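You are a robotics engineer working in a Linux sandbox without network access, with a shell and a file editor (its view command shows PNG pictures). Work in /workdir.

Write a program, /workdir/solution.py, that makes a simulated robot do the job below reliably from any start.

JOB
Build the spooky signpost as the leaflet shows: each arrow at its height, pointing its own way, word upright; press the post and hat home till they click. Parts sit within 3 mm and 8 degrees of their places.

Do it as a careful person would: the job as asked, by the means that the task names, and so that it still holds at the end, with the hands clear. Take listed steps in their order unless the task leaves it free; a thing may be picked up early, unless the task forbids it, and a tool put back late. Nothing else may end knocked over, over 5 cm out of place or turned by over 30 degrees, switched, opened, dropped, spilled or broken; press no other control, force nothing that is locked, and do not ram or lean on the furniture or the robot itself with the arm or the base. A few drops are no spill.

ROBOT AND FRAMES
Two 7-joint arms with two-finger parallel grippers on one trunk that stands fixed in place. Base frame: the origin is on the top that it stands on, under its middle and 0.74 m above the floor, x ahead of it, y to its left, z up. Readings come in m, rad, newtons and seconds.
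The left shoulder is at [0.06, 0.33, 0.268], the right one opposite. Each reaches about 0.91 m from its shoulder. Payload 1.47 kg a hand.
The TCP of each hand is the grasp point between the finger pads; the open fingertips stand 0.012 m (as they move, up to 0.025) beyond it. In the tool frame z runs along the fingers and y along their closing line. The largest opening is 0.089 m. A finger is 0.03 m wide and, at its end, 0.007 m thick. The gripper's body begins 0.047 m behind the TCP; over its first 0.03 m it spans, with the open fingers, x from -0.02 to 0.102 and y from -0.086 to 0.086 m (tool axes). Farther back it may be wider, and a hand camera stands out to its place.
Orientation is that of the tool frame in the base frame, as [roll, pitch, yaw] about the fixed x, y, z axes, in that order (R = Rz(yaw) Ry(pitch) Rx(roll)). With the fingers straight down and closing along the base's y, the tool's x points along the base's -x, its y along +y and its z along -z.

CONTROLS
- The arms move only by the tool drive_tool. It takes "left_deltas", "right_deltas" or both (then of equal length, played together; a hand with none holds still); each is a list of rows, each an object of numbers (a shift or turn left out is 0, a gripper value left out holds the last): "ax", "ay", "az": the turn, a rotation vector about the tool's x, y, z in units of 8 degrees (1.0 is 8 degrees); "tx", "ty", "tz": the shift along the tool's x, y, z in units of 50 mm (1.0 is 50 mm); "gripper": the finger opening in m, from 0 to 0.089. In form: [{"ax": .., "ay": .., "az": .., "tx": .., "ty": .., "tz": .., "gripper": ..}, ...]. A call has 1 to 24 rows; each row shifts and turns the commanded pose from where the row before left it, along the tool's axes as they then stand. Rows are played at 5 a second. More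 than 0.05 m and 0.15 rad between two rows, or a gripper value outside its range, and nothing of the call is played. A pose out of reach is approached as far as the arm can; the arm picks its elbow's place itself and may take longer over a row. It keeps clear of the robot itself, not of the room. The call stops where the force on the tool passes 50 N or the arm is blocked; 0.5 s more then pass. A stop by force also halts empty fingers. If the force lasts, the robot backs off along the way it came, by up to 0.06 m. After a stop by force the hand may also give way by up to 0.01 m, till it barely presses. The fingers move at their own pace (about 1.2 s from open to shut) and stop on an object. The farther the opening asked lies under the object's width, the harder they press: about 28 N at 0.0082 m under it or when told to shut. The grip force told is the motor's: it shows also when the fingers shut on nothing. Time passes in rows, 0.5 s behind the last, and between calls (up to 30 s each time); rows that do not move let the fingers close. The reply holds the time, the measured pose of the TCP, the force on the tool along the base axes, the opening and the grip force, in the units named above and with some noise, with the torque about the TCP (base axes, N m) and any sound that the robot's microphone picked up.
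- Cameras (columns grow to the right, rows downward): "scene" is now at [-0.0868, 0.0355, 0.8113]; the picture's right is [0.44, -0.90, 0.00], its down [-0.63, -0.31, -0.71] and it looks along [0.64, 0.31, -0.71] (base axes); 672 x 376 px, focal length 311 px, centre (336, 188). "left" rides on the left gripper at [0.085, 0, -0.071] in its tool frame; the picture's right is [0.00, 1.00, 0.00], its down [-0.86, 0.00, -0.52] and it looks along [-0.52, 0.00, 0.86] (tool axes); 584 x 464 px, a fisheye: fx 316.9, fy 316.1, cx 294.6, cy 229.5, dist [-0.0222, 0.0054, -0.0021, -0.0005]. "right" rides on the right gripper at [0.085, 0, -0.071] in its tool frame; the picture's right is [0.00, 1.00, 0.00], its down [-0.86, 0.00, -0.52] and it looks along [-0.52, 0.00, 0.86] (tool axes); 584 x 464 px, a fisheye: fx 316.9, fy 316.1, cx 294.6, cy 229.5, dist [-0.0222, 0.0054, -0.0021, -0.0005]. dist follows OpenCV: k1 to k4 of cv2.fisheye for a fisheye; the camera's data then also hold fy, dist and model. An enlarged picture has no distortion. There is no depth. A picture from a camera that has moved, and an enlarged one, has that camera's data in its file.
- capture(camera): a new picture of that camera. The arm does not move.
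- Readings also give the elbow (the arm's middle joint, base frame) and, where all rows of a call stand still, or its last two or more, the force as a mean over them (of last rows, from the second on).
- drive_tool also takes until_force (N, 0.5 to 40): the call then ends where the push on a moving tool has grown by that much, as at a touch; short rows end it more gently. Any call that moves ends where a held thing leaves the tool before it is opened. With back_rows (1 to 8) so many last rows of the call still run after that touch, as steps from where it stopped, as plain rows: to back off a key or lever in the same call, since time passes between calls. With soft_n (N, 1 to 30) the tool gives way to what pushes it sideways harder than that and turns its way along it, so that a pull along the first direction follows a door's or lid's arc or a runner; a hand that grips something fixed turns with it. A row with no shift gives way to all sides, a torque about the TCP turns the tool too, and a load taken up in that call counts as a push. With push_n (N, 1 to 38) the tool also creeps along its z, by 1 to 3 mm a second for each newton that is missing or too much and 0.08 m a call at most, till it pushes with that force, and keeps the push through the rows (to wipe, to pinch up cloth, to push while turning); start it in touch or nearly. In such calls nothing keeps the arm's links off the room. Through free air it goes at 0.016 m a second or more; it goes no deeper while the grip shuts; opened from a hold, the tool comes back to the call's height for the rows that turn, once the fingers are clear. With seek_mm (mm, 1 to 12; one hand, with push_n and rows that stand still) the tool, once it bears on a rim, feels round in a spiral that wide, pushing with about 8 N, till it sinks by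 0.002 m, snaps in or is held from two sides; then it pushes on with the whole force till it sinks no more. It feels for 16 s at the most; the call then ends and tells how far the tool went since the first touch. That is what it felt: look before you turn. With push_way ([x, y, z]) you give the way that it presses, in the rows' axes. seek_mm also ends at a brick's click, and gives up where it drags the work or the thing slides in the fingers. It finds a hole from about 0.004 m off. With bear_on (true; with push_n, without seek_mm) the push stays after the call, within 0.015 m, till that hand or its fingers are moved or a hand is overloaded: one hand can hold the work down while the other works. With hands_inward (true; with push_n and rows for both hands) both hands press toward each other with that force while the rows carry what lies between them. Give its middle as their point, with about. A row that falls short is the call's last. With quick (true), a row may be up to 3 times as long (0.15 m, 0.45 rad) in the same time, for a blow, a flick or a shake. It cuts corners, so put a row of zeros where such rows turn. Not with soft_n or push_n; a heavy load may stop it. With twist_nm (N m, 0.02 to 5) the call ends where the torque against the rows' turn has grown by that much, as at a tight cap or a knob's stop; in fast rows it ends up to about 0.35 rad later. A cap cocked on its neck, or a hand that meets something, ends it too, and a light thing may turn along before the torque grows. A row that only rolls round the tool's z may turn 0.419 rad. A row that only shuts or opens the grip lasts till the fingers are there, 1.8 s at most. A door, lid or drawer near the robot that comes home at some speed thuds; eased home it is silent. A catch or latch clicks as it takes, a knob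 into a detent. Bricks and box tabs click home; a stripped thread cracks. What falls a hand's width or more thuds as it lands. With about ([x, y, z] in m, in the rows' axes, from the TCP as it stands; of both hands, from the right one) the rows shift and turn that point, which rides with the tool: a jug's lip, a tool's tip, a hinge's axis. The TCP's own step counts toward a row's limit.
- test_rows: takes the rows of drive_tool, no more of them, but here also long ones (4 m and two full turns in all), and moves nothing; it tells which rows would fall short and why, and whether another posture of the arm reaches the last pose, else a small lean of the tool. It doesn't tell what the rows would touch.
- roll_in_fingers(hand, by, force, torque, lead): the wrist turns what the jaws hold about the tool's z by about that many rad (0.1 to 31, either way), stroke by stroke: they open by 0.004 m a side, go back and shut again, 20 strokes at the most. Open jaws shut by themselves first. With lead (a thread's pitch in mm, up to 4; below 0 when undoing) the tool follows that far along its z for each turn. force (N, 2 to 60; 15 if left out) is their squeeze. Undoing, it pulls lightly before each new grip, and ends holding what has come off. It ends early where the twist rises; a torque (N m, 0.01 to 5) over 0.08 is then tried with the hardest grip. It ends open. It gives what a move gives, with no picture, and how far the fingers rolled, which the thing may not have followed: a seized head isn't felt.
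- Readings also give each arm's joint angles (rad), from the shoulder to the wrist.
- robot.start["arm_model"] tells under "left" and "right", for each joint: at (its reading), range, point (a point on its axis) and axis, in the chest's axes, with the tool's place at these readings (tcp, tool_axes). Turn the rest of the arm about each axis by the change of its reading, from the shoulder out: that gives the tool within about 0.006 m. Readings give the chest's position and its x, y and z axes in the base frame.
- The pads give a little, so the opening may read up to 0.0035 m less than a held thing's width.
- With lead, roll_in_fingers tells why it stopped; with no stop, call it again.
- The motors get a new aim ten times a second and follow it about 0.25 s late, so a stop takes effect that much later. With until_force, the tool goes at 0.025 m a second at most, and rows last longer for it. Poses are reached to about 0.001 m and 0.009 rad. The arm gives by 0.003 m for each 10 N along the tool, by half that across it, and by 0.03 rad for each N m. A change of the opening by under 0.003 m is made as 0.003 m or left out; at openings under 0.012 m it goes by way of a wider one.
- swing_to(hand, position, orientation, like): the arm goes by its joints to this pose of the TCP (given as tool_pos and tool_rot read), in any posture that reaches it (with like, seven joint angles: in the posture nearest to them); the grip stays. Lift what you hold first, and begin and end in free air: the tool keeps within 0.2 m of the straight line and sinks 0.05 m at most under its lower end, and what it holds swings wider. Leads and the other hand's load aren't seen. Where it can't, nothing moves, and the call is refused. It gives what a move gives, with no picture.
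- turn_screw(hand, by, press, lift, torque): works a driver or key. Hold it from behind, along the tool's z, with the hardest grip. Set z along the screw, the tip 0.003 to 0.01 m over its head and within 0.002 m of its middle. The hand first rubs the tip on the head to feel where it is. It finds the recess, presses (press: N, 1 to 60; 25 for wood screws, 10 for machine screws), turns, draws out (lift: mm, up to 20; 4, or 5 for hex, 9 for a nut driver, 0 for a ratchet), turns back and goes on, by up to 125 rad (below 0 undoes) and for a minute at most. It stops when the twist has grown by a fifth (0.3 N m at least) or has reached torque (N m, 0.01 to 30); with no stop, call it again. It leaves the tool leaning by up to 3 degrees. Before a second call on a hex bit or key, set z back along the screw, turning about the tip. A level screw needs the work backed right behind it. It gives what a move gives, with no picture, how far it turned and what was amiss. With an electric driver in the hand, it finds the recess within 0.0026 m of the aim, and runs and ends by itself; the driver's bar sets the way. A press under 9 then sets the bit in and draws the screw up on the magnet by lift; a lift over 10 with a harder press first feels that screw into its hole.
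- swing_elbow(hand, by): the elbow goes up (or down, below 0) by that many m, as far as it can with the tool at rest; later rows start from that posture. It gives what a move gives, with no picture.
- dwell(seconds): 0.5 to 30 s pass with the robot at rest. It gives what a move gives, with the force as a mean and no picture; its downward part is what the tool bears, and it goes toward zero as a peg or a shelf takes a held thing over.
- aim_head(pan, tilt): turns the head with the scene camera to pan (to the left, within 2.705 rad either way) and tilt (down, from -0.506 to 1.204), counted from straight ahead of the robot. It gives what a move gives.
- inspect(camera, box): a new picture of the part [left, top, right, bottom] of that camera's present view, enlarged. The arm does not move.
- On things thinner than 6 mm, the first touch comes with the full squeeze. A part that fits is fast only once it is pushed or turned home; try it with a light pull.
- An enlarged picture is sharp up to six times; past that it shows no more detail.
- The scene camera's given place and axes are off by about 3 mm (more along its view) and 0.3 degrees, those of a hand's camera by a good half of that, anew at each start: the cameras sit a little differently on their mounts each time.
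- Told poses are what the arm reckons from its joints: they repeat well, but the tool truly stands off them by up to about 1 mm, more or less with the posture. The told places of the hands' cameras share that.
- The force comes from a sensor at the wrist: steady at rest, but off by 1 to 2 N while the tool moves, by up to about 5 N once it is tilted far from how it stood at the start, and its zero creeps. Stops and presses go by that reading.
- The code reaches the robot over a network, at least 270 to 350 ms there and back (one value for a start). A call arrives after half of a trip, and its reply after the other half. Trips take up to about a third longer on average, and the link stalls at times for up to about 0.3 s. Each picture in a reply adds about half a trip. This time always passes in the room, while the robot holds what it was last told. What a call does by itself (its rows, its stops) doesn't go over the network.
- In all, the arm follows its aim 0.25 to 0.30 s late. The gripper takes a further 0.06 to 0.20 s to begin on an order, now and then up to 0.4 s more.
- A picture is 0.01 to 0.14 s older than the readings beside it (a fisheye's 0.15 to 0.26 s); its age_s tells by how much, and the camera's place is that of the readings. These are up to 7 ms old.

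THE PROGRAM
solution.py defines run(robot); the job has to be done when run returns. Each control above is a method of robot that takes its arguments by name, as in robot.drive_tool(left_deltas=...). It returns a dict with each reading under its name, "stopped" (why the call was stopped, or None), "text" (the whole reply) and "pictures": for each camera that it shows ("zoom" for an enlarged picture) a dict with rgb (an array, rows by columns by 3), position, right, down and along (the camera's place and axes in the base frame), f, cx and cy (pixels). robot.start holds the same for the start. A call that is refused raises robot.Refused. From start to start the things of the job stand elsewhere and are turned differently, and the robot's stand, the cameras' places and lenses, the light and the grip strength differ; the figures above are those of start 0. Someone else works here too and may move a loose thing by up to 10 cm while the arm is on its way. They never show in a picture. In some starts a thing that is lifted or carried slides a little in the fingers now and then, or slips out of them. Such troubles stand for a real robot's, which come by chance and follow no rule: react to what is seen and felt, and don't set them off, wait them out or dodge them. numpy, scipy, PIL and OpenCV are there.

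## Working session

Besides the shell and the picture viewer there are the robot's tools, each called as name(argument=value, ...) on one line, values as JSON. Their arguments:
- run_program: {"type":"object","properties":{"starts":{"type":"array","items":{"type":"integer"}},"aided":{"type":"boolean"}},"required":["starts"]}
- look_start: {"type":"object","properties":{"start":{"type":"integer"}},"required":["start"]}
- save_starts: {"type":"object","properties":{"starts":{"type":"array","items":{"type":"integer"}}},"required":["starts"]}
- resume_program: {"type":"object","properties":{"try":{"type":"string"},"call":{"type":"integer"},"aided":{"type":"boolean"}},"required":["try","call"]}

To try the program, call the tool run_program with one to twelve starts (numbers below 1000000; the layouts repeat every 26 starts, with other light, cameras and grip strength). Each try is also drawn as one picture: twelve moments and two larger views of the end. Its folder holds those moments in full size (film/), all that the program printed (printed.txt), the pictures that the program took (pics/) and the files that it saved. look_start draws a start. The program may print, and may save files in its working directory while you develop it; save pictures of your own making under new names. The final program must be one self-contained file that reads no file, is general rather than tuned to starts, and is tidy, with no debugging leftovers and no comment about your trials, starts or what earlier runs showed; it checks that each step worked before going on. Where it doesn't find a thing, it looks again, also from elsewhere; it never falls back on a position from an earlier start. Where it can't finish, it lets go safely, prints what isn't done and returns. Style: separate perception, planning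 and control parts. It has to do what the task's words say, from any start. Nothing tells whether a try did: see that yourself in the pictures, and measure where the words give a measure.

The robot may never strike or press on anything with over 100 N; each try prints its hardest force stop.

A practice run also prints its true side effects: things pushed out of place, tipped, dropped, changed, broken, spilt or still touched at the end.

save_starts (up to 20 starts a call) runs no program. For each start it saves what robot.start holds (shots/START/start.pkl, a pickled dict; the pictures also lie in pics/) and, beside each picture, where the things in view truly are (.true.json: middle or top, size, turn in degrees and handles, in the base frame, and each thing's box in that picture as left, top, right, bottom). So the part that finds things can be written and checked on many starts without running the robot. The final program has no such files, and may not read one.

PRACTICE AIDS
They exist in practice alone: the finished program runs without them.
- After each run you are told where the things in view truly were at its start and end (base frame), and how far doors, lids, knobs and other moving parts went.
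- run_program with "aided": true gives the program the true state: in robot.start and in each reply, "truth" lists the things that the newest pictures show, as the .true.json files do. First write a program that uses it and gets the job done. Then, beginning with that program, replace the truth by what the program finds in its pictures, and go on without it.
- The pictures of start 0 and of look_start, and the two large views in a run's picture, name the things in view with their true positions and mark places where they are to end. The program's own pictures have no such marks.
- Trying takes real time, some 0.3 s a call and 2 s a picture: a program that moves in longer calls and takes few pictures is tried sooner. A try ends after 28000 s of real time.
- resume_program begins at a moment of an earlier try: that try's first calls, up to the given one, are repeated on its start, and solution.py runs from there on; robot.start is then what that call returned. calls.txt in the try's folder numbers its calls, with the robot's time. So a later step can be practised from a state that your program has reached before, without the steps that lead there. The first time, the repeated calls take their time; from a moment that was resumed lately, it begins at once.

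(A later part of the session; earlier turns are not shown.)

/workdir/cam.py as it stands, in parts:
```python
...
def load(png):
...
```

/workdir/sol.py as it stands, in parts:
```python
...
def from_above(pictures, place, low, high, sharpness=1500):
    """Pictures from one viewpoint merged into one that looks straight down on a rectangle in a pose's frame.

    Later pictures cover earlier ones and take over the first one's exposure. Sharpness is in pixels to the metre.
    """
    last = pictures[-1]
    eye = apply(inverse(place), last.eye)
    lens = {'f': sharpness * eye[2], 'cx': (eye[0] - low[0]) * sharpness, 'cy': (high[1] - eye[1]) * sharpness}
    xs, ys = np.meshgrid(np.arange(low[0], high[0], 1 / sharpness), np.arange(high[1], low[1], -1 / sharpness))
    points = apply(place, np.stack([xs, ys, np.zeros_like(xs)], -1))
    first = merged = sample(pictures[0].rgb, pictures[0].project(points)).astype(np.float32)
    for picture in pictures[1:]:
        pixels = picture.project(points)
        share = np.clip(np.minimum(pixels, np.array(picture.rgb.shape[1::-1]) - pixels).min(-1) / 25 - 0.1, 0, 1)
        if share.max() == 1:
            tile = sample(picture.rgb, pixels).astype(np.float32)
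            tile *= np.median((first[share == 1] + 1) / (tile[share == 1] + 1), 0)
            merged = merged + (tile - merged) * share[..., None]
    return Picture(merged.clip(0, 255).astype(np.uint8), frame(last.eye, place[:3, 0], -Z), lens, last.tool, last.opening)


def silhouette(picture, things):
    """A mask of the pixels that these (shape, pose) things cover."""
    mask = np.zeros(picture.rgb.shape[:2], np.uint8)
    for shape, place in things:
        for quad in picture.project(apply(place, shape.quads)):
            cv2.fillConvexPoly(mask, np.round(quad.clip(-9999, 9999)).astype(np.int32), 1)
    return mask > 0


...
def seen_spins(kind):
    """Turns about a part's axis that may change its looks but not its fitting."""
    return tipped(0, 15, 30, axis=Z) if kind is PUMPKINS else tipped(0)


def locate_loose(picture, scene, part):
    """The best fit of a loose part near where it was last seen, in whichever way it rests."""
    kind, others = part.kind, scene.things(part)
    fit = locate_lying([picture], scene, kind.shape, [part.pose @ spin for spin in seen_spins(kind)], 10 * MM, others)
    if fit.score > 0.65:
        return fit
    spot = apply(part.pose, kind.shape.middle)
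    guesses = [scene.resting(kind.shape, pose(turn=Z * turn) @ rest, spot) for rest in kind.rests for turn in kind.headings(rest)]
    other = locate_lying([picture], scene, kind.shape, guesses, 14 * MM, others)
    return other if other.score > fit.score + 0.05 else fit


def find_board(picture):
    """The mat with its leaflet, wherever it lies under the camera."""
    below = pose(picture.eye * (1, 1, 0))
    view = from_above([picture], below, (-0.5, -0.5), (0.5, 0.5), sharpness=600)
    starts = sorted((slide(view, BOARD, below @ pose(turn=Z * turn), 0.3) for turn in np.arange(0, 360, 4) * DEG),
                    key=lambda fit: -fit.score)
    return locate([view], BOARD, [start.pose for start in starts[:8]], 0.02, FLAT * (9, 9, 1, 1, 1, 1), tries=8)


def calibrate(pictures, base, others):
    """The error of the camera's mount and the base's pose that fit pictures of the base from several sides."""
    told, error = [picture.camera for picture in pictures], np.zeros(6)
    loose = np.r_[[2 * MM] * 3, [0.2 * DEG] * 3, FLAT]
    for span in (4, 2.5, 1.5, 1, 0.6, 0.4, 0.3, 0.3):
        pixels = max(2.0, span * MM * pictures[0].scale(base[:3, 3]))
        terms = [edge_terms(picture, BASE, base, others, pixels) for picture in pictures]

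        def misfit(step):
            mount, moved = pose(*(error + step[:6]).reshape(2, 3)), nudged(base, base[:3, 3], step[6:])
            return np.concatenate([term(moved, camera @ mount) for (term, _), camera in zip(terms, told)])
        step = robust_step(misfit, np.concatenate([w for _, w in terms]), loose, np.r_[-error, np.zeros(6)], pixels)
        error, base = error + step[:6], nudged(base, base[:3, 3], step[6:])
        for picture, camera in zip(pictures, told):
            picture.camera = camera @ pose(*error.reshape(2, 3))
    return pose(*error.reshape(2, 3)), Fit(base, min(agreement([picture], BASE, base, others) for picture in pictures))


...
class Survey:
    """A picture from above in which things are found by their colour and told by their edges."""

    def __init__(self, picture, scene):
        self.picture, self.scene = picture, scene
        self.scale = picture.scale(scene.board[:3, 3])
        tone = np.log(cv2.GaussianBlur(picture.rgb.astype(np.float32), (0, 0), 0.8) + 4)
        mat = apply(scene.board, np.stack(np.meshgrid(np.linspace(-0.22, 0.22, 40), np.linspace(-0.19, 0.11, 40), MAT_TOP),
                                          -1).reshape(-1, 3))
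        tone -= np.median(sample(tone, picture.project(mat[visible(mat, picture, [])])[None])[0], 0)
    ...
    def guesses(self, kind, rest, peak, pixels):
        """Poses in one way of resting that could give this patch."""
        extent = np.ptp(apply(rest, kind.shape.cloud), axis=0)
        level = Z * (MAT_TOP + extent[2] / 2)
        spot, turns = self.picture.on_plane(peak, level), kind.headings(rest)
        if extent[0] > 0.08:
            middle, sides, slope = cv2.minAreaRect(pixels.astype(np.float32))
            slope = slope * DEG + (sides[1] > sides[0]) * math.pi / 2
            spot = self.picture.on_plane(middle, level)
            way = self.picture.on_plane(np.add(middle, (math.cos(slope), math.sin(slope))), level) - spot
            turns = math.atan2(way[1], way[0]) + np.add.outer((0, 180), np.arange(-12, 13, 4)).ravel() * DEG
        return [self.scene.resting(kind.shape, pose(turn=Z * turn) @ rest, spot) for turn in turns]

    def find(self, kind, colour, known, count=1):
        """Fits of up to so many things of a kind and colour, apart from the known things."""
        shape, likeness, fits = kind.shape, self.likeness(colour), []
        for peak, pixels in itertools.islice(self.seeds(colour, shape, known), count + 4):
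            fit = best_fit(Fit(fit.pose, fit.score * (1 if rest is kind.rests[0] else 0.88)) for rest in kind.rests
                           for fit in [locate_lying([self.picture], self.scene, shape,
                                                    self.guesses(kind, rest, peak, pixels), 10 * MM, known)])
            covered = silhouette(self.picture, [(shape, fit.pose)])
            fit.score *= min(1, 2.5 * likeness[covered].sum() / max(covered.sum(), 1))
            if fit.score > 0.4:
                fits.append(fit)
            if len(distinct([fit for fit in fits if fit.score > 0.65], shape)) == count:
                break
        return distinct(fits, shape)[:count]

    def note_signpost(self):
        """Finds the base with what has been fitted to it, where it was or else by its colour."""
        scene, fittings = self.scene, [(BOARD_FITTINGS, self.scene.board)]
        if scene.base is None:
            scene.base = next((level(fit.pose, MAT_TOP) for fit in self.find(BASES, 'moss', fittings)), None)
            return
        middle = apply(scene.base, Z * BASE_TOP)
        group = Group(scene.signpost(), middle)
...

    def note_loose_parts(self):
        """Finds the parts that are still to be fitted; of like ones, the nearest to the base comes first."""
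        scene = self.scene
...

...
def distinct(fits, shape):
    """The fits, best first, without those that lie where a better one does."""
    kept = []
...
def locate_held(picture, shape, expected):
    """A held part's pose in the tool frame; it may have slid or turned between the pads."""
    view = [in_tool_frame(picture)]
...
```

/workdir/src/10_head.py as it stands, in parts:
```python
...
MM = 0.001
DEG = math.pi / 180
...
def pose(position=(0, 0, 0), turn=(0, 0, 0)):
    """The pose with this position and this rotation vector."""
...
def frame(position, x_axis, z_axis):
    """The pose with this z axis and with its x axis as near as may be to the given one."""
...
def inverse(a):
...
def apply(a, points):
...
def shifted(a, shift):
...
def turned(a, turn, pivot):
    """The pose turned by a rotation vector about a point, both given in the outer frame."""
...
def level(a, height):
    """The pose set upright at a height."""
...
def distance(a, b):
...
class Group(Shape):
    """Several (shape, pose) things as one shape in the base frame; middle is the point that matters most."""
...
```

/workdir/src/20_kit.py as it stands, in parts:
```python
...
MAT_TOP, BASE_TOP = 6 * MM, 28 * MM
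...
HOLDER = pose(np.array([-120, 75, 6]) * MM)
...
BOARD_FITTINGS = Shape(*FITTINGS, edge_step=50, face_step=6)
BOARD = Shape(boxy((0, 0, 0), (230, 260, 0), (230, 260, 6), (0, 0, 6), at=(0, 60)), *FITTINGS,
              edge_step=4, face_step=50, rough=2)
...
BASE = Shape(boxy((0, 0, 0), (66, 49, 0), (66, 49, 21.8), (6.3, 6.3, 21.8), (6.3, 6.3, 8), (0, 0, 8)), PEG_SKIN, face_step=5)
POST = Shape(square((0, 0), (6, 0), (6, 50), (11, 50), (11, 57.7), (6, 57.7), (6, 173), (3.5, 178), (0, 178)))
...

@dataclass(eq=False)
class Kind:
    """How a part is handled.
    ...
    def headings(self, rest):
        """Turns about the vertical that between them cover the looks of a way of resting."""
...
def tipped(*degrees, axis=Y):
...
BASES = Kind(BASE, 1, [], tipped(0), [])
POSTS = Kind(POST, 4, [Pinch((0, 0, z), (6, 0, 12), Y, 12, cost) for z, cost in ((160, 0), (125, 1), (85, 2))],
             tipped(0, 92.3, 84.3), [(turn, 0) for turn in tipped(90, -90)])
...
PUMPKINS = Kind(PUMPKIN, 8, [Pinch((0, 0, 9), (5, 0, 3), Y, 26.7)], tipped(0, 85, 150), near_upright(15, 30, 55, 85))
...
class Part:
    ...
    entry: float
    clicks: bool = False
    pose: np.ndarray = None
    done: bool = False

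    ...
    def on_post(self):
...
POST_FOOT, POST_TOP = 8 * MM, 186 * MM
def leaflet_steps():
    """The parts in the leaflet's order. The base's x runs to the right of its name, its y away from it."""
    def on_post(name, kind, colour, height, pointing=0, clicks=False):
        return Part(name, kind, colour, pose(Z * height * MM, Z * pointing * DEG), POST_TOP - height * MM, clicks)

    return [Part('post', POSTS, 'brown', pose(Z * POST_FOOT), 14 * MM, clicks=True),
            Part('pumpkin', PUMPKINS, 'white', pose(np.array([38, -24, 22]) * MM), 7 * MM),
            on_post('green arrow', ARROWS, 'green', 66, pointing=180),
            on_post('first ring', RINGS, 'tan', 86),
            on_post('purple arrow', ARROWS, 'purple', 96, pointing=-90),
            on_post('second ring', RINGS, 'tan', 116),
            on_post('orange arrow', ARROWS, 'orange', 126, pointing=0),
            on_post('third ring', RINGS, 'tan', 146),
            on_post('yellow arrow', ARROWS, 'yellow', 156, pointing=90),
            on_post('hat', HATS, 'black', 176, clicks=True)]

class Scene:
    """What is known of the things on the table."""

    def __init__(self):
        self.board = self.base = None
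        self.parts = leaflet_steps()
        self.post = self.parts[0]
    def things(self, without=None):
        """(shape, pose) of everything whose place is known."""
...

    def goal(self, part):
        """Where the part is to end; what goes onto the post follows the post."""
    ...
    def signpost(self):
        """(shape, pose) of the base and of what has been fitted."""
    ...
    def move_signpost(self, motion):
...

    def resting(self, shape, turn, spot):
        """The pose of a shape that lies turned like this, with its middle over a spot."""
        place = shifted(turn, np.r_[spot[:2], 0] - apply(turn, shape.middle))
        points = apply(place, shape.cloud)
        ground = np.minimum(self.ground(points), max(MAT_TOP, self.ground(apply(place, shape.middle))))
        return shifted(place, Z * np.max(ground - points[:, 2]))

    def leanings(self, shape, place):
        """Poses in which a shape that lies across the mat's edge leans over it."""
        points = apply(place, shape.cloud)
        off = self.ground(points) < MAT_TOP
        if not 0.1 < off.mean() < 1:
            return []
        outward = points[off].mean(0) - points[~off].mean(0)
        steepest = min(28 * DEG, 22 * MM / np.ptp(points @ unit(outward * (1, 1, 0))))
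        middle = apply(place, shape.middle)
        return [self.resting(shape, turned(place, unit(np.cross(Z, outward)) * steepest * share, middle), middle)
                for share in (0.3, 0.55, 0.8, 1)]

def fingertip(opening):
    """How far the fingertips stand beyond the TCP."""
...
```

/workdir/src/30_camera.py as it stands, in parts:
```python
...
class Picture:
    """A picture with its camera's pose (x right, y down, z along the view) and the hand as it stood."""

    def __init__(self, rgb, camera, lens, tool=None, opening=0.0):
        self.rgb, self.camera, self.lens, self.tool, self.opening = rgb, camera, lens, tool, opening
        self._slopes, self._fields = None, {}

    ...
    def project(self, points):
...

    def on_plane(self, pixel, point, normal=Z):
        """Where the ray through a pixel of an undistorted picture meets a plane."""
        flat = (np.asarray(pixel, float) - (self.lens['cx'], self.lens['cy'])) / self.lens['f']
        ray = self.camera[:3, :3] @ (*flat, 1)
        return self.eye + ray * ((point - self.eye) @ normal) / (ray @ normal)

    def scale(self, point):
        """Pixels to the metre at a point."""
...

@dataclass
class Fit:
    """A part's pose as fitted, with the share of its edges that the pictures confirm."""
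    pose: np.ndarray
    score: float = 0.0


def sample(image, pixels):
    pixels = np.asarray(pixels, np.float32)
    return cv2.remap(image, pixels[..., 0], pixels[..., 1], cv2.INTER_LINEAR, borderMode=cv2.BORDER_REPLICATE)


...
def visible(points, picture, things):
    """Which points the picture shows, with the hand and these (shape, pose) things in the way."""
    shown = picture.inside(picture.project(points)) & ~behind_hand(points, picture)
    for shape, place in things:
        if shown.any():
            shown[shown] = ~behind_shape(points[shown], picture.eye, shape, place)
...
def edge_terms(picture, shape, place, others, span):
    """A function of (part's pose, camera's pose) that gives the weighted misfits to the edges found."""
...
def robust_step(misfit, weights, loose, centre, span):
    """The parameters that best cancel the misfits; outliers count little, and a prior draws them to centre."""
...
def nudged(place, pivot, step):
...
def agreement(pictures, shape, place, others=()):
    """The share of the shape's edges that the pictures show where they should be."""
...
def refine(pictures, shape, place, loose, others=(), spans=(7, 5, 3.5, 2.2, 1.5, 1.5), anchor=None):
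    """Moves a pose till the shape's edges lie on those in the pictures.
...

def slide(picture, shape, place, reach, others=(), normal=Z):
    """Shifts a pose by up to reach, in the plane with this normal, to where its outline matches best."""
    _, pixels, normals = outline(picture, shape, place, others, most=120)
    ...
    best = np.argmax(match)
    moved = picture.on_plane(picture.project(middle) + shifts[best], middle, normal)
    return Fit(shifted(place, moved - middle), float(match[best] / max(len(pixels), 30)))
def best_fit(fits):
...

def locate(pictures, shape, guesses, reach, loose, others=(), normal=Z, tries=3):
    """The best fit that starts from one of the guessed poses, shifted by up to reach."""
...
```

```bash
cd /workdir && mkdir -p bak && cp -r src bak/src_ctx3 && python - <<'E'
import re
def sub(f,a,b,n=1):
    s=open(f).read(); assert s.count(a)>=1,(f,a); open(f,'w').write(s.replace(a,b) if n==0 else s.replace(a,b,n))
K='src/20_kit.py'
sub(K,'''@dataclass(eq=False)
class Part:''','''@dataclass
class Word:
    """What both faces of an arrow say, its size in millimetres and whether it is darker than the arrow."""
    text: str
    width: float
    height: float
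    dark: bool


@dataclass(eq=False)
class Part:''')
sub(K,'''    clicks: bool = False
    pose''','''    clicks: bool = False
    word: Word = None
    pose''')
sub(K,'''    def on_post(name, kind, colour, height, pointing=0, clicks=False):
        return Part(name, kind, colour, pose(Z * height * MM, Z * pointing * DEG), POST_TOP - height * MM, clicks)
''','''    def on_post(name, kind, colour, height, pointing=0, **more):
        return Part(name, kind, colour, pose(Z * height * MM, Z * pointing * DEG), POST_TOP - height * MM, **more)
''')
sub(K,"pointing=180)","pointing=180, word=Word('BOG', 36, 11.5, dark=False))")
sub(K,"pointing=-90)","pointing=-90, word=Word('CAVE', 44, 11.5, dark=False))")
sub(K,"126, pointing=0)","126, pointing=0, word=Word('BROOMS', 47, 8, dark=True))")
sub(K,"pointing=90)","pointing=90, word=Word('MOON', 46.5, 10.5, dark=True))")
sub(K,"'black', 176,","'black', 176.5,")
sub(K,'''    """What is known of the things on the table."""

    def __init__(self):
        self.board = self.base = None
''','''    """What is known of the things on the table, of the part that is held and of the grip on it."""

    def __init__(self):
        self.board = self.base = self.held = self.grip = None
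''')
sub(K,'''    def goal(self, part):''','''    def load(self, tool):
        """(shape, pose) of what the hand holds, if anything, with the tool at a pose."""
        return [] if self.held is None else [(self.held.shape, tool @ inverse(self.grip.tool))]

    def goal(self, part):''')
s=open(K).read()
a=s.index("    def resting(self");b=s.index("def fingertip")
s=s[:a]+'''    def resting(self, shape, turn, spot):
        """The pose of a shape that lies turned like this, with its middle over a spot."""
        place = shifted(turn, np.r_[spot[:2], 0] - apply(turn, shape.middle))
        points = apply(place, shape.cloud)
        ground = self.ground(points, border=-2 * MM)
        if np.mean(ground == BASE_TOP) < 0.05:
            ground = np.minimum(ground, MAT_TOP)
        return shifted(place, Z * np.max(ground - points[:, 2]))

    def leanings(self, shape, place):
        """Poses in which a shape may lean over an edge or on another thing instead of lying like this."""
        middle, steepest = apply(place, shape.middle), 27 if np.max(shape.high - shape.low) < 0.1 else 12
        return [self.resting(shape, turned(place, heading[:3, 0] * steepest * share * DEG, middle), middle)
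                for heading in tipped(*range(0, 360, 45), axis=Z) for share in (0.3, 0.65, 1)]


'''+s[b:]
open(K,'w').write(s)

C='src/30_camera.py'
sub(C,'''    """A picture with its camera's pose (x right, y down, z along the view) and the hand as it stood."""

    def __init__(self, rgb, camera, lens, tool=None, opening=0.0):
        self.rgb, self.camera, self.lens, self.tool, self.opening = rgb, camera, lens, tool, opening
''','''    """A picture with its camera's pose (x right, y down, z along the view), the hand as it stood and what it held."""

    def __init__(self, rgb, camera, lens, tool=None, opening=0.0, load=()):
        self.rgb, self.camera, self.lens, self.tool, self.opening, self.load = rgb, camera, lens, tool, opening, load
''')
sub(C,"    for shape, place in things:\n        if shown.any():","    for shape, place in [*things, *picture.load]:\n        if shown.any():")
s=open(C).read()
a=s.index("def locate(pictures")
s=s[:a]+'''def likeliest(picture, shape, guesses, reach, others, count):
    """So many of the guessed poses as match best when shifted by up to reach."""
    starts = sorted((slide(picture, shape, guess, reach, others) for guess in guesses), key=lambda fit: -fit.score)
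    return [start.pose for start in starts[:count]]


def locate(picture, shape, guesses, reach, loose, others=(), tries=3):
    """The best fit that starts from one of the guessed poses, shifted by up to reach."""
    starts = likeliest(picture, shape, guesses, reach, others, tries)
    return best_fit(refine([picture], shape, start, loose, others) for start in starts)
'''
s=s.replace('''def slide(picture, shape, place, reach, others=(), normal=Z):
    """Shifts a pose by up to reach, in the plane with this normal, to where its outline matches best."""''','''def slide(picture, shape, place, reach, others=()):
    """Shifts a pose sideways by up to reach, to where its outline matches best."""''').replace("shifts[best], middle, normal)","shifts[best], middle[2])")
s=s.replace('''    def on_plane(self, pixel, point, normal=Z):
        """Where the ray through a pixel of an undistorted picture meets a plane."""''','''    def on_level(self, pixel, height):
        """Where the ray through a pixel of an undistorted picture has this height."""''').replace("return self.eye + ray * ((point - self.eye) @ normal) / (ray @ normal)","return self.eye + ray * (height - self.eye[2]) / ray[2]").replace("picture.on_plane","picture.on_level")
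open(C,'w').write(s)
E
cat > src/40_survey.py <<'E'


def from_above(pictures, place, low, high, sharpness=1500):
    """Pictures from one viewpoint merged into one that looks straight down on a rectangle in a pose's frame.

    Later pictures cover earlier ones and take over the first one's exposure. Sharpness is in pixels to the metre.
    """
    last = pictures[-1]
    eye = apply(inverse(place), last.eye)
    lens = {'f': sharpness * eye[2], 'cx': (eye[0] - low[0]) * sharpness, 'cy': (high[1] - eye[1]) * sharpness}
    xs, ys = np.meshgrid(np.arange(low[0], high[0], 1 / sharpness), np.arange(high[1], low[1], -1 / sharpness))
    points = apply(place, np.stack([xs, ys, np.zeros_like(xs)], -1))
    first = merged = sample(pictures[0].rgb, pictures[0].project(points)).astype(np.float32)
    for picture in pictures[1:]:
        pixels = picture.project(points)
        share = np.clip(np.minimum(pixels, np.array(picture.rgb.shape[1::-1]) - pixels).min(-1) / 25 - 0.1, 0, 1)
        if share.max() == 1:
            tile = sample(picture.rgb, pixels).astype(np.float32)
            tile *= np.median((first[share == 1] + 1) / (tile[share == 1] + 1), 0)
            merged = merged + (tile - merged) * share[..., None]
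    camera = frame(last.eye, place[:3, 0], -Z)
    return Picture(merged.clip(0, 255).astype(np.uint8), camera, lens, last.tool, last.opening, last.load)


def silhouette(picture, things):
    """A mask of the pixels that these (shape, pose) things cover."""
    mask = np.zeros(picture.rgb.shape[:2], np.uint8)
    for shape, place in things:
        for quad in picture.project(apply(place, shape.quads)):
            cv2.fillConvexPoly(mask, np.round(quad.clip(-9999, 9999)).astype(np.int32), 1)
    return mask > 0


# How far a fitted pose may stray from its guess, along and about the base axes.
SHIFTED = np.array([0.01, 0.01, 1e-5, 1e-4, 1e-4, 0.01])
FLAT = np.array([0.01, 0.01, 1e-4, 1e-3, 1e-3, 0.2])
LYING = np.array([0.01, 0.01, 2e-4, 0.03, 0.03, 0.2])
FREE = np.array([0.01, 0.01, 0.003, 0.2, 0.2, 0.2])
THREADED = np.array([4e-4, 4e-4, 0.005, 0.05, 0.05, 0.05])
SURE, CLEAR = 0.5, 0.8


def plainer(plain, other):
    """The plain fit, unless the other one is clearly better."""
    return other if other.score > plain.score + 0.04 else plain


def locate_lying(picture, scene, shape, guesses, reach, others, enough=CLEAR):
    """The best fit of a part that lies as guessed or, if that does not fit well enough, aslant."""
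    starts = likeliest(picture, shape, guesses, reach, others, 4)
    fit = best_fit(refine([picture], shape, start, LYING, others) for start in starts)
    if fit.score > enough:
        return fit
    leanings = [fit.pose] + [leaning for start in (fit.pose, *starts[:2]) for leaning in scene.leanings(shape, start)]
    return plainer(fit, locate(picture, shape, leanings, 7 * MM, FREE, others, tries=5))


def seen_spins(kind):
    """Turns about a part's axis that may change its looks but not its fitting."""
    return tipped(0, 15, 30, axis=Z) if kind is PUMPKINS else tipped(0)


def locate_loose(picture, scene, part):
    """The best fit of a loose part near where it was last seen, in whichever way it rests."""
    kind, others = part.kind, scene.things(part)
    fit = locate_lying(picture, scene, kind.shape, [part.pose @ spin for spin in seen_spins(kind)], 10 * MM, others)
    spot = apply(part.pose, kind.shape.middle)
    for rest in kind.rests:
        if fit.score < 0.7:
            guesses = [scene.resting(kind.shape, pose(turn=Z * turn) @ rest, spot) for turn in kind.headings(rest)]
            fit = plainer(fit, locate_lying(picture, scene, kind.shape, guesses, 14 * MM, others))
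    return plainer(fit, refine([picture], kind.shape, fit.pose, FREE, others))


def locate_again(earlier, picture, shape, place, others):
    """The pose that fits a new picture as well as an earlier one; None if the part is no longer there."""
    alone = locate(picture, shape, [place], 7 * MM, FREE, others)
    if alone.score < SURE:
        return None
    both = plainer(refine([earlier, picture], shape, place, LYING, others),
                   refine([earlier, picture], shape, alone.pose, FREE, others))
    return both.pose if np.linalg.norm(apply(both.pose - alone.pose, shape.middle)) < 3 * MM else alone.pose


def locate_held(picture, shape, expected, others=()):
    """A held part's pose in the tool frame; it may have slid or turned between the pads."""
    back = inverse(picture.tool)
    view = Picture(picture.rgb, back @ picture.camera, picture.lens, np.eye(4), picture.opening)
    others = [(other, back @ place) for other, place in others]
    firm = refine([view], shape, expected, np.array([0.5 * MM, 0.3 * MM, 0.2 * MM, 0.01, 0.01, 0.01]), others)
    pivot = Z * (fingertip(picture.opening) - 8 * MM)
    turns = (0, -4, 4, -8, 8) if firm.score > 0.7 else np.arange(-45, 46, 1.5 if shape.long else 5)
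    guesses = [shifted(turned(expected, Y * turn * DEG, pivot), Z * depth * MM)
               for turn in turns for depth in ((0,) if firm.score > 0.7 else (0, 5))]
    loose = np.array([5 * MM, 0.5 * MM, 4 * MM, 0.05, 0.2, 0.03])
    return plainer(firm, locate(view, shape, guesses, 10 * MM, loose, others, tries=4))


def finger_offset(picture):
    """How far the middle between the fingers lies off the tool's axis, by their mirror symmetry."""
    ys, zs = np.meshgrid(np.arange(-300, 301) * 0.1 * MM, np.arange(-15, 20) * MM)
    faces = picture.project(apply(picture.tool, np.stack([np.full_like(ys, 16 * MM), ys, zs], -1)))
    slopes = np.tanh(sample(picture.slopes()[0], faces).mean(2) / 8)
    mirrored = sum(np.convolve(row, row)[540:661] for row in slopes)
    return (np.argmin(mirrored) - 60) * 0.05 * MM


def word_lead(picture, word, place):
    """By how much an arrow's word matches better upright than on its head; about 0 where it can't be read."""
    side = np.sign(apply(inverse(place), picture.eye)[1])
    xs, zs = np.meshgrid(42 - side * np.arange(-28, 28, 0.25), np.arange(20, 0, -0.25))
    face = apply(place, np.stack([xs, np.full_like(xs, side * 2.4), zs], -1) * MM)
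    seen = cv2.GaussianBlur(np.log(sample(picture.rgb, picture.project(face)) + np.float32(5)).mean(2), (0, 0), 1.5)
    letters = cv2.putText(np.zeros((120, 600), np.uint8), word.text, (10, 95), cv2.FONT_HERSHEY_TRIPLEX, 3, 255, 3)
    left, top, width, height = cv2.boundingRect(letters)
    letters = cv2.resize(letters[top:top + height, left:left + width], (int(4 * word.width), int(4 * word.height)),
                         interpolation=cv2.INTER_AREA)
    letters = cv2.GaussianBlur(np.pad(letters, 4).astype(np.float32), (0, 0), 2) * (-1 if word.dark else 1)
    upright, inverted = (cv2.matchTemplate(seen, way, cv2.TM_CCOEFF_NORMED).max() for way in (letters, cv2.flip(letters, -1)))
    return upright - inverted if max(upright, inverted) > 0.45 else 0.0


def flipped(place, shape):
    """The pose of an arrow or a ring turned over, which leaves its outline as it is."""
    return place @ turned(np.eye(4), X * math.pi, shape.middle * (0, 0, 1))


def find_board(picture):
    """The mat with its leaflet, wherever it lies under the camera."""
    below = pose(picture.eye * (1, 1, 0))
    view = from_above([picture], below, (-0.5, -0.5), (0.5, 0.5), sharpness=600)
    starts = likeliest(view, BOARD, [below @ turn for turn in tipped(*range(0, 360, 4), axis=Z)], 0.3, (), 8)
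    return locate(view, BOARD, starts, 0.02, FLAT * (9, 9, 1, 1, 1, 1), tries=8)


def calibrate(pictures, base, others):
    """The error of the camera's mount and the base's pose that fit pictures of the base from several sides."""
    told, error = [picture.camera for picture in pictures], np.zeros(6)
    loose = np.r_[[2 * MM] * 3, [0.2 * DEG] * 3, FLAT]
    for span in (4, 2.5, 1.5, 1, 0.6, 0.4, 0.3, 0.3):
        pixels = max(2.0, span * MM * pictures[0].scale(base[:3, 3]))
        terms = [edge_terms(picture, BASE, base, others, pixels) for picture in pictures]

        def misfit(step):
            mount, moved = pose(*(error + step[:6]).reshape(2, 3)), nudged(base, base[:3, 3], step[6:])
            return np.concatenate([term(moved, camera @ mount) for (term, _), camera in zip(terms, told)])
        step = robust_step(misfit, np.concatenate([w for _, w in terms]), loose, np.r_[-error, np.zeros(6)], pixels)
        error, base = error + step[:6], nudged(base, base[:3, 3], step[6:])
        for picture, camera in zip(pictures, told):
            picture.camera = camera @ pose(*error.reshape(2, 3))
    return pose(*error.reshape(2, 3)), Fit(base, min(agreement([picture], BASE, base, others) for picture in pictures))


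# Logarithms of red over green and of blue over green, their leeway, and the least and most brightness; the mat is 0.
COLOURS = {'green': (-0.45, -0.55, 0.3, -1.4, 0.6), 'purple': (0.4, 0.7, 0.35, -1.4, 0.6),
           'orange': (0.62, -0.55, 0.29, -1.4, 0.6), 'yellow': (0.22, -1.05, 0.35, -1.4, 0.6),
           'tan': (0.23, -0.2, 0.16, -0.8, 1.0), 'white': (0.09, -0.02, 0.1, 0.15, 1.2),
           'black': (0.06, 0.07, 0.13, -3.0, -0.5), 'brown': (0.34, -0.24, 0.16, -2.2, -0.45),
           'moss': (-0.11, -0.19, 0.1, -1.4, -0.1)}


class Survey:
    """A picture from above in which things are found by their colour and told by their edges."""

    def __init__(self, picture, scene):
        self.picture, self.scene = picture, scene
        self.scale = picture.scale(scene.board[:3, 3])
        tone = np.log(cv2.GaussianBlur(picture.rgb.astype(np.float32), (0, 0), 0.8) + 4)
        mat = apply(scene.board, np.stack(np.meshgrid(np.linspace(-0.22, 0.22, 40), np.linspace(-0.19, 0.11, 40), MAT_TOP),
                                          -1).reshape(-1, 3))
        tone -= np.median(sample(tone, picture.project(mat[visible(mat, picture, [])])[None])[0], 0)
        self.red, self.blue, self.brightness = tone[..., 0] - tone[..., 1], tone[..., 2] - tone[..., 1], tone.mean(2)

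    def likeness(self, colour):
        red, blue, leeway, darkest, brightest = COLOURS[colour]
        near = np.exp(-(((self.red - red) ** 2 + (self.blue - blue) ** 2) / leeway ** 2) ** 2)
        return (near * (self.brightness > darkest) * (self.brightness < brightest)).astype(np.float32)

    def seeds(self, colour, shape, known):
        """The peaks and pixels of the likeliest patches of a colour that no known thing but the base covers."""
        sizes = np.sort(shape.high - shape.low) * self.scale
        covered = silhouette(self.picture, [thing for thing in [*known, *self.picture.load] if thing[0] is not BASE])
        weight = self.likeness(colour) * (cv2.dilate(covered.astype(np.uint8), np.ones((5, 5))) == 0)
        if colour == 'tan':
            wall = cv2.getStructuringElement(cv2.MORPH_ELLIPSE, (int(12 * MM * self.scale) | 1,) * 2)
            weight *= np.clip(2.5 * cv2.morphologyEx(self.brightness, cv2.MORPH_TOPHAT, wall) - 0.2, 0, 1)
        smooth = cv2.GaussianBlur(weight, (0, 0), 1.5 * MM * self.scale)
        _, patches, facts, _ = cv2.connectedComponentsWithStats((smooth > 0.2).astype(np.uint8))
        weight *= (patches > 0) & (facts[patches, cv2.CC_STAT_AREA] < (3 * sizes[1] * sizes[2] if shape.long else np.inf))
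        heap = cv2.GaussianBlur(weight, (0, 0), sizes[1] / 3)
        while heap.max() > 0.03:
            peak = cv2.minMaxLoc(heap)[3]
            pixels = np.argwhere(weight > 0)
            patch = patches == patches[tuple(pixels[np.argmin(np.linalg.norm(pixels - peak[::-1], axis=1))])]
            yield np.array(peak, float), np.argwhere(patch)[:, ::-1]
            if shape.long:
                heap = cv2.GaussianBlur(np.multiply(weight, ~patch, out=weight), (0, 0), sizes[1] / 3)
            else:
                cv2.circle(heap, peak, int(0.9 * sizes[1]), 0, -1)

    def guesses(self, kind, rest, peak, pixels):
        """Poses in one way of resting that could give this patch."""
        extent = np.ptp(apply(rest, kind.shape.cloud), axis=0)
        height = self.scene.ground(self.picture.on_level(peak, BASE_TOP)) + extent[2] / 2
        spot, turns = self.picture.on_level(peak, height), kind.headings(rest)
        if extent[0] > 0.08:
            middle, sides, slope = cv2.minAreaRect(pixels.astype(np.float32))
            slope = slope * DEG + (sides[1] > sides[0]) * math.pi / 2
            spot = self.picture.on_level(middle, height)
            way = self.picture.on_level(np.add(middle, (math.cos(slope), math.sin(slope))), height) - spot
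            turns = math.atan2(way[1], way[0]) + np.add.outer((0, 180), np.arange(-12, 13, 4)).ravel() * DEG
        return [self.scene.resting(kind.shape, pose(turn=Z * turn) @ rest, spot) for turn in turns]

    def find(self, kind, colour, known, count=1):
        """Fits of up to so many things of a kind and colour, apart from the known things."""
        shape, likeness, fits = kind.shape, self.likeness(colour), []
        for peak, pixels in itertools.islice(self.seeds(colour, shape, known), count + 4):
            fit = Fit(None, -1)
            for rest in kind.rests:
                if fit.score < 0.7:
                    guesses = self.guesses(kind, rest, peak, pixels)
                    other = locate_lying(self.picture, self.scene, shape, guesses, 10 * MM, known, enough=0.7)
                    fit = best_fit([fit, Fit(other.pose, other.score * (1 if rest is kind.rests[0] else 0.9))])
            covered = silhouette(self.picture, [(shape, fit.pose)])
            fit.score *= min(1, 2.5 * likeness[covered].sum() / max(covered.sum(), 1))
            if fit.score > 0.4:
                fits.append(fit)
            if len(distinct([fit for fit in fits if fit.score > 0.65], shape)) == count:
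                break
        return distinct(fits, shape)[:count]

    def note_signpost(self):
        """Finds the base with what has been fitted to it, where it was or else by its colour."""
        scene, fittings = self.scene, [(BOARD_FITTINGS, self.scene.board)]
        if scene.base is None:
            scene.base = next((level(fit.pose, MAT_TOP) for fit in self.find(BASES, 'moss', fittings)), None)
            return
        middle = apply(scene.base, Z * BASE_TOP)
        group = Group(scene.signpost(), middle)
        fit = locate(self.picture, group, [np.eye(4)], 10 * MM, FLAT, fittings)
        if fit.score < 0.6:
            guesses = [turned(np.eye(4), Z * turn * DEG, middle) for turn in range(-60, 61, 5)]
            fit = best_fit([fit, locate(self.picture, group, guesses, 0.12, FLAT, fittings, tries=6)])
        if fit.score > 0.45:
            scene.move_signpost(level(fit.pose, 0))

    def note_loose_parts(self):
        """Finds the parts that are still to be fitted; of like ones, the nearest to the base comes first."""
        scene = self.scene
        if scene.base is None:
            return
        known = [(BOARD_FITTINGS, scene.board), *scene.signpost()]
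        loose = [part for part in scene.parts if not part.done and part is not scene.held]
        for kind, colour in dict.fromkeys((part.kind, part.colour) for part in loose):
            alike = [part for part in loose if part.colour == colour]
            fits = []
            if kind is POSTS:
                fit = locate(self.picture, POST, [scene.board @ HOLDER], 6 * MM, LYING, known)
                fits = [fit] if fit.score > 0.4 else []
            fits = fits or self.find(kind, colour, known, len(alike))
            unseen = [Fit(part.pose) for part in alike if part.pose is not None
                      and visible(apply(part.pose, kind.shape.cloud[::20]), self.picture, known).mean() < 0.7]
            places = [fit.pose for fit in distinct(fits + unseen, kind.shape)[:len(alike)]]
            for part, place in itertools.zip_longest(alike, sorted(places, key=lambda place: distance(place, scene.base))):
                part.pose = place
            known += [(kind.shape, place) for place in places]


def distinct(fits, shape):
    """The fits, best first, without those that lie where a better one does."""
    kept = []
    for fit in sorted(fits, key=lambda fit: -fit.score):
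        if all(np.linalg.norm(apply(fit.pose - other.pose, shape.middle)) > 15 * MM for other in kept):
            kept.append(fit)
    return kept
E
cat t_survey.py; cat t_plan.py
```

```text
from off import *
import time,sys
S=[int(a) for a in sys.argv[1:]] or [26,27,28,29,30,31,32,33,42,43,48,50]
ims=[]
for n in S:
    d=data(n);t0=time.time();sc=Scene()
    fb=find_board(d['first']);sc.board=fb.pose;t1=time.time()
    sv=Survey(from_above([d['first']],sc.board,(-.33,-.27),(.33,.14),800),sc)
    fs=sv.find(BASES,'moss',sc.things());t2=time.time()
    base=sc.resting(BASE,pose(turn=Z*math.atan2(fs[0].pose[1,0],fs[0].pose[0,0])),apply(fs[0].pose,BASE.middle))
    err,fc=calibrate(d['cal'],base,[(POST,sc.board@HOLDER)]);sc.base=fc.pose;t3=time.time()
    print(n,'board',show(fb.pose,d['board'])[:60],round(fb.score,2),'base',round(fs[0].score,2),show(fc.pose,d['board'])[:50],round(fc.score,2),'err',show(err))
    for p in d['tiles']:p.camera=p.camera@err
    m=from_above(d['tiles'],sc.board,(-.33,-.27),(.33,.14));sv=Survey(m,sc);th=[];o=''
    sc.post.pose=sc.board@HOLDER
    for kind,col,cnt,nm in [(ARROWS,c,1,'arrow sign') for c in('green','purple','orange','yellow')]+[(HATS,'black',1,'witch hat'),(PUMPKINS,'white',1,'ghost pumpkin'),(RINGS,'tan',3,'spacer ring')]:
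        fs=sv.find(kind,col,sc.things()+th,cnt)
        if len(fs)<cnt:o+=' MISSING '+col
        for f in fs:
            c=apply(f.pose,kind.shape.middle);t=min((t for t in d['truth'] if t['name']==nm),key=lambda t:np.linalg.norm(c-t['centre']))
            o+=' %s %.2f e%.1f t%d/%d'%(col[:3],f.score,np.linalg.norm(c-t['centre'])*1000,angle(f.pose[:3,2],Z)/DEG,t['tilt']);th.append((kind.shape,f.pose))
    print('   ',o,'| %.1f %.1f %.1f %.1f'%(t1-t0,t2-t1,t3-t2,time.time()-t3))
    ims.append(draw(m,th,1))
montage(ims,4,'v/a.png',.48)
from off import *
import time,sys
def scene_of(n):
    T=C.truth(n);b=[t for t in T if t['name']=='signpost base'][0]
    sc=Scene();sc.board=pose((*b['centre'][:2],0),Z*b['yaw']*DEG);sc.base=shifted(sc.board,Z*.006);sc.post.pose=sc.board@HOLDER
    nm={id(ARROWS):'arrow sign',id(RINGS):'spacer ring',id(HATS):'witch hat',id(PUMPKINS):'ghost pumpkin'}
    for p in sc.parts[1:]:
        c=[t for t in T if t['name']==nm[id(p.kind)]]
        if not c: continue
        t=c[0];T.remove(t)
        p.pose=sc.resting(p.shape,pose(turn=Z*(t['yaw']+180*rng.integers(2))*DEG),np.array(t['centre']))
        if t['tilt']>3:
            L=sc.leanings(p.shape,p.pose)
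            if L:p.pose=min(L,key=lambda l:abs(angle(l[:3,2],Z)/DEG-t['tilt']))
    R=[p for p in sc.parts if p.kind is RINGS and p.pose is not None]
    for p,q in zip(R,sorted([p.pose for p in R],key=lambda q:distance(q,sc.base))):p.pose=q
    return sc
def desc(sc,p,pk):
    sp=Space(sc,p);c,pl=plan_place(sp,pk.grip,seat_target(sc,p))
    g=inverse(pk.grip.tool);x=apply(pk.grip.tool,Z*.018)
    lean=angle(pk.tool[:3,1],(pk.part@pk.grip.tool)[:3,1])/DEG
    return '%s[w%.0f x%.0f t%.0f%s g%.1f %s]'%(p.name[:3],pk.grip.width*1000,x[0]*1000,tilt(pk.tool)/DEG*np.sign(pk.tool[2,0]+1e-9),' LEAN%.0f'%lean if lean>1 else '',pk.grip.cost,'s%.0f'%(pl.slide*1000) if pl else 'LAYOVER')
if __name__=='__main__':
  for n in map(int,sys.argv[1:]):
    rng=np.random.default_rng(n);sc=scene_of(n);o=''
    for p in sc.parts:
        if p.pose is not None:
            t=time.time()
            try:o+=' '+desc(sc,p,choose_pick(sc,p,.025 if p is sc.post else LIFT))
            except Trouble as e:o+=' %s FAIL'%p.name
            o+='%.0fs'%(time.time()-t)
        p.pose=sc.goal(p)
    print(n,o,flush=True)
```

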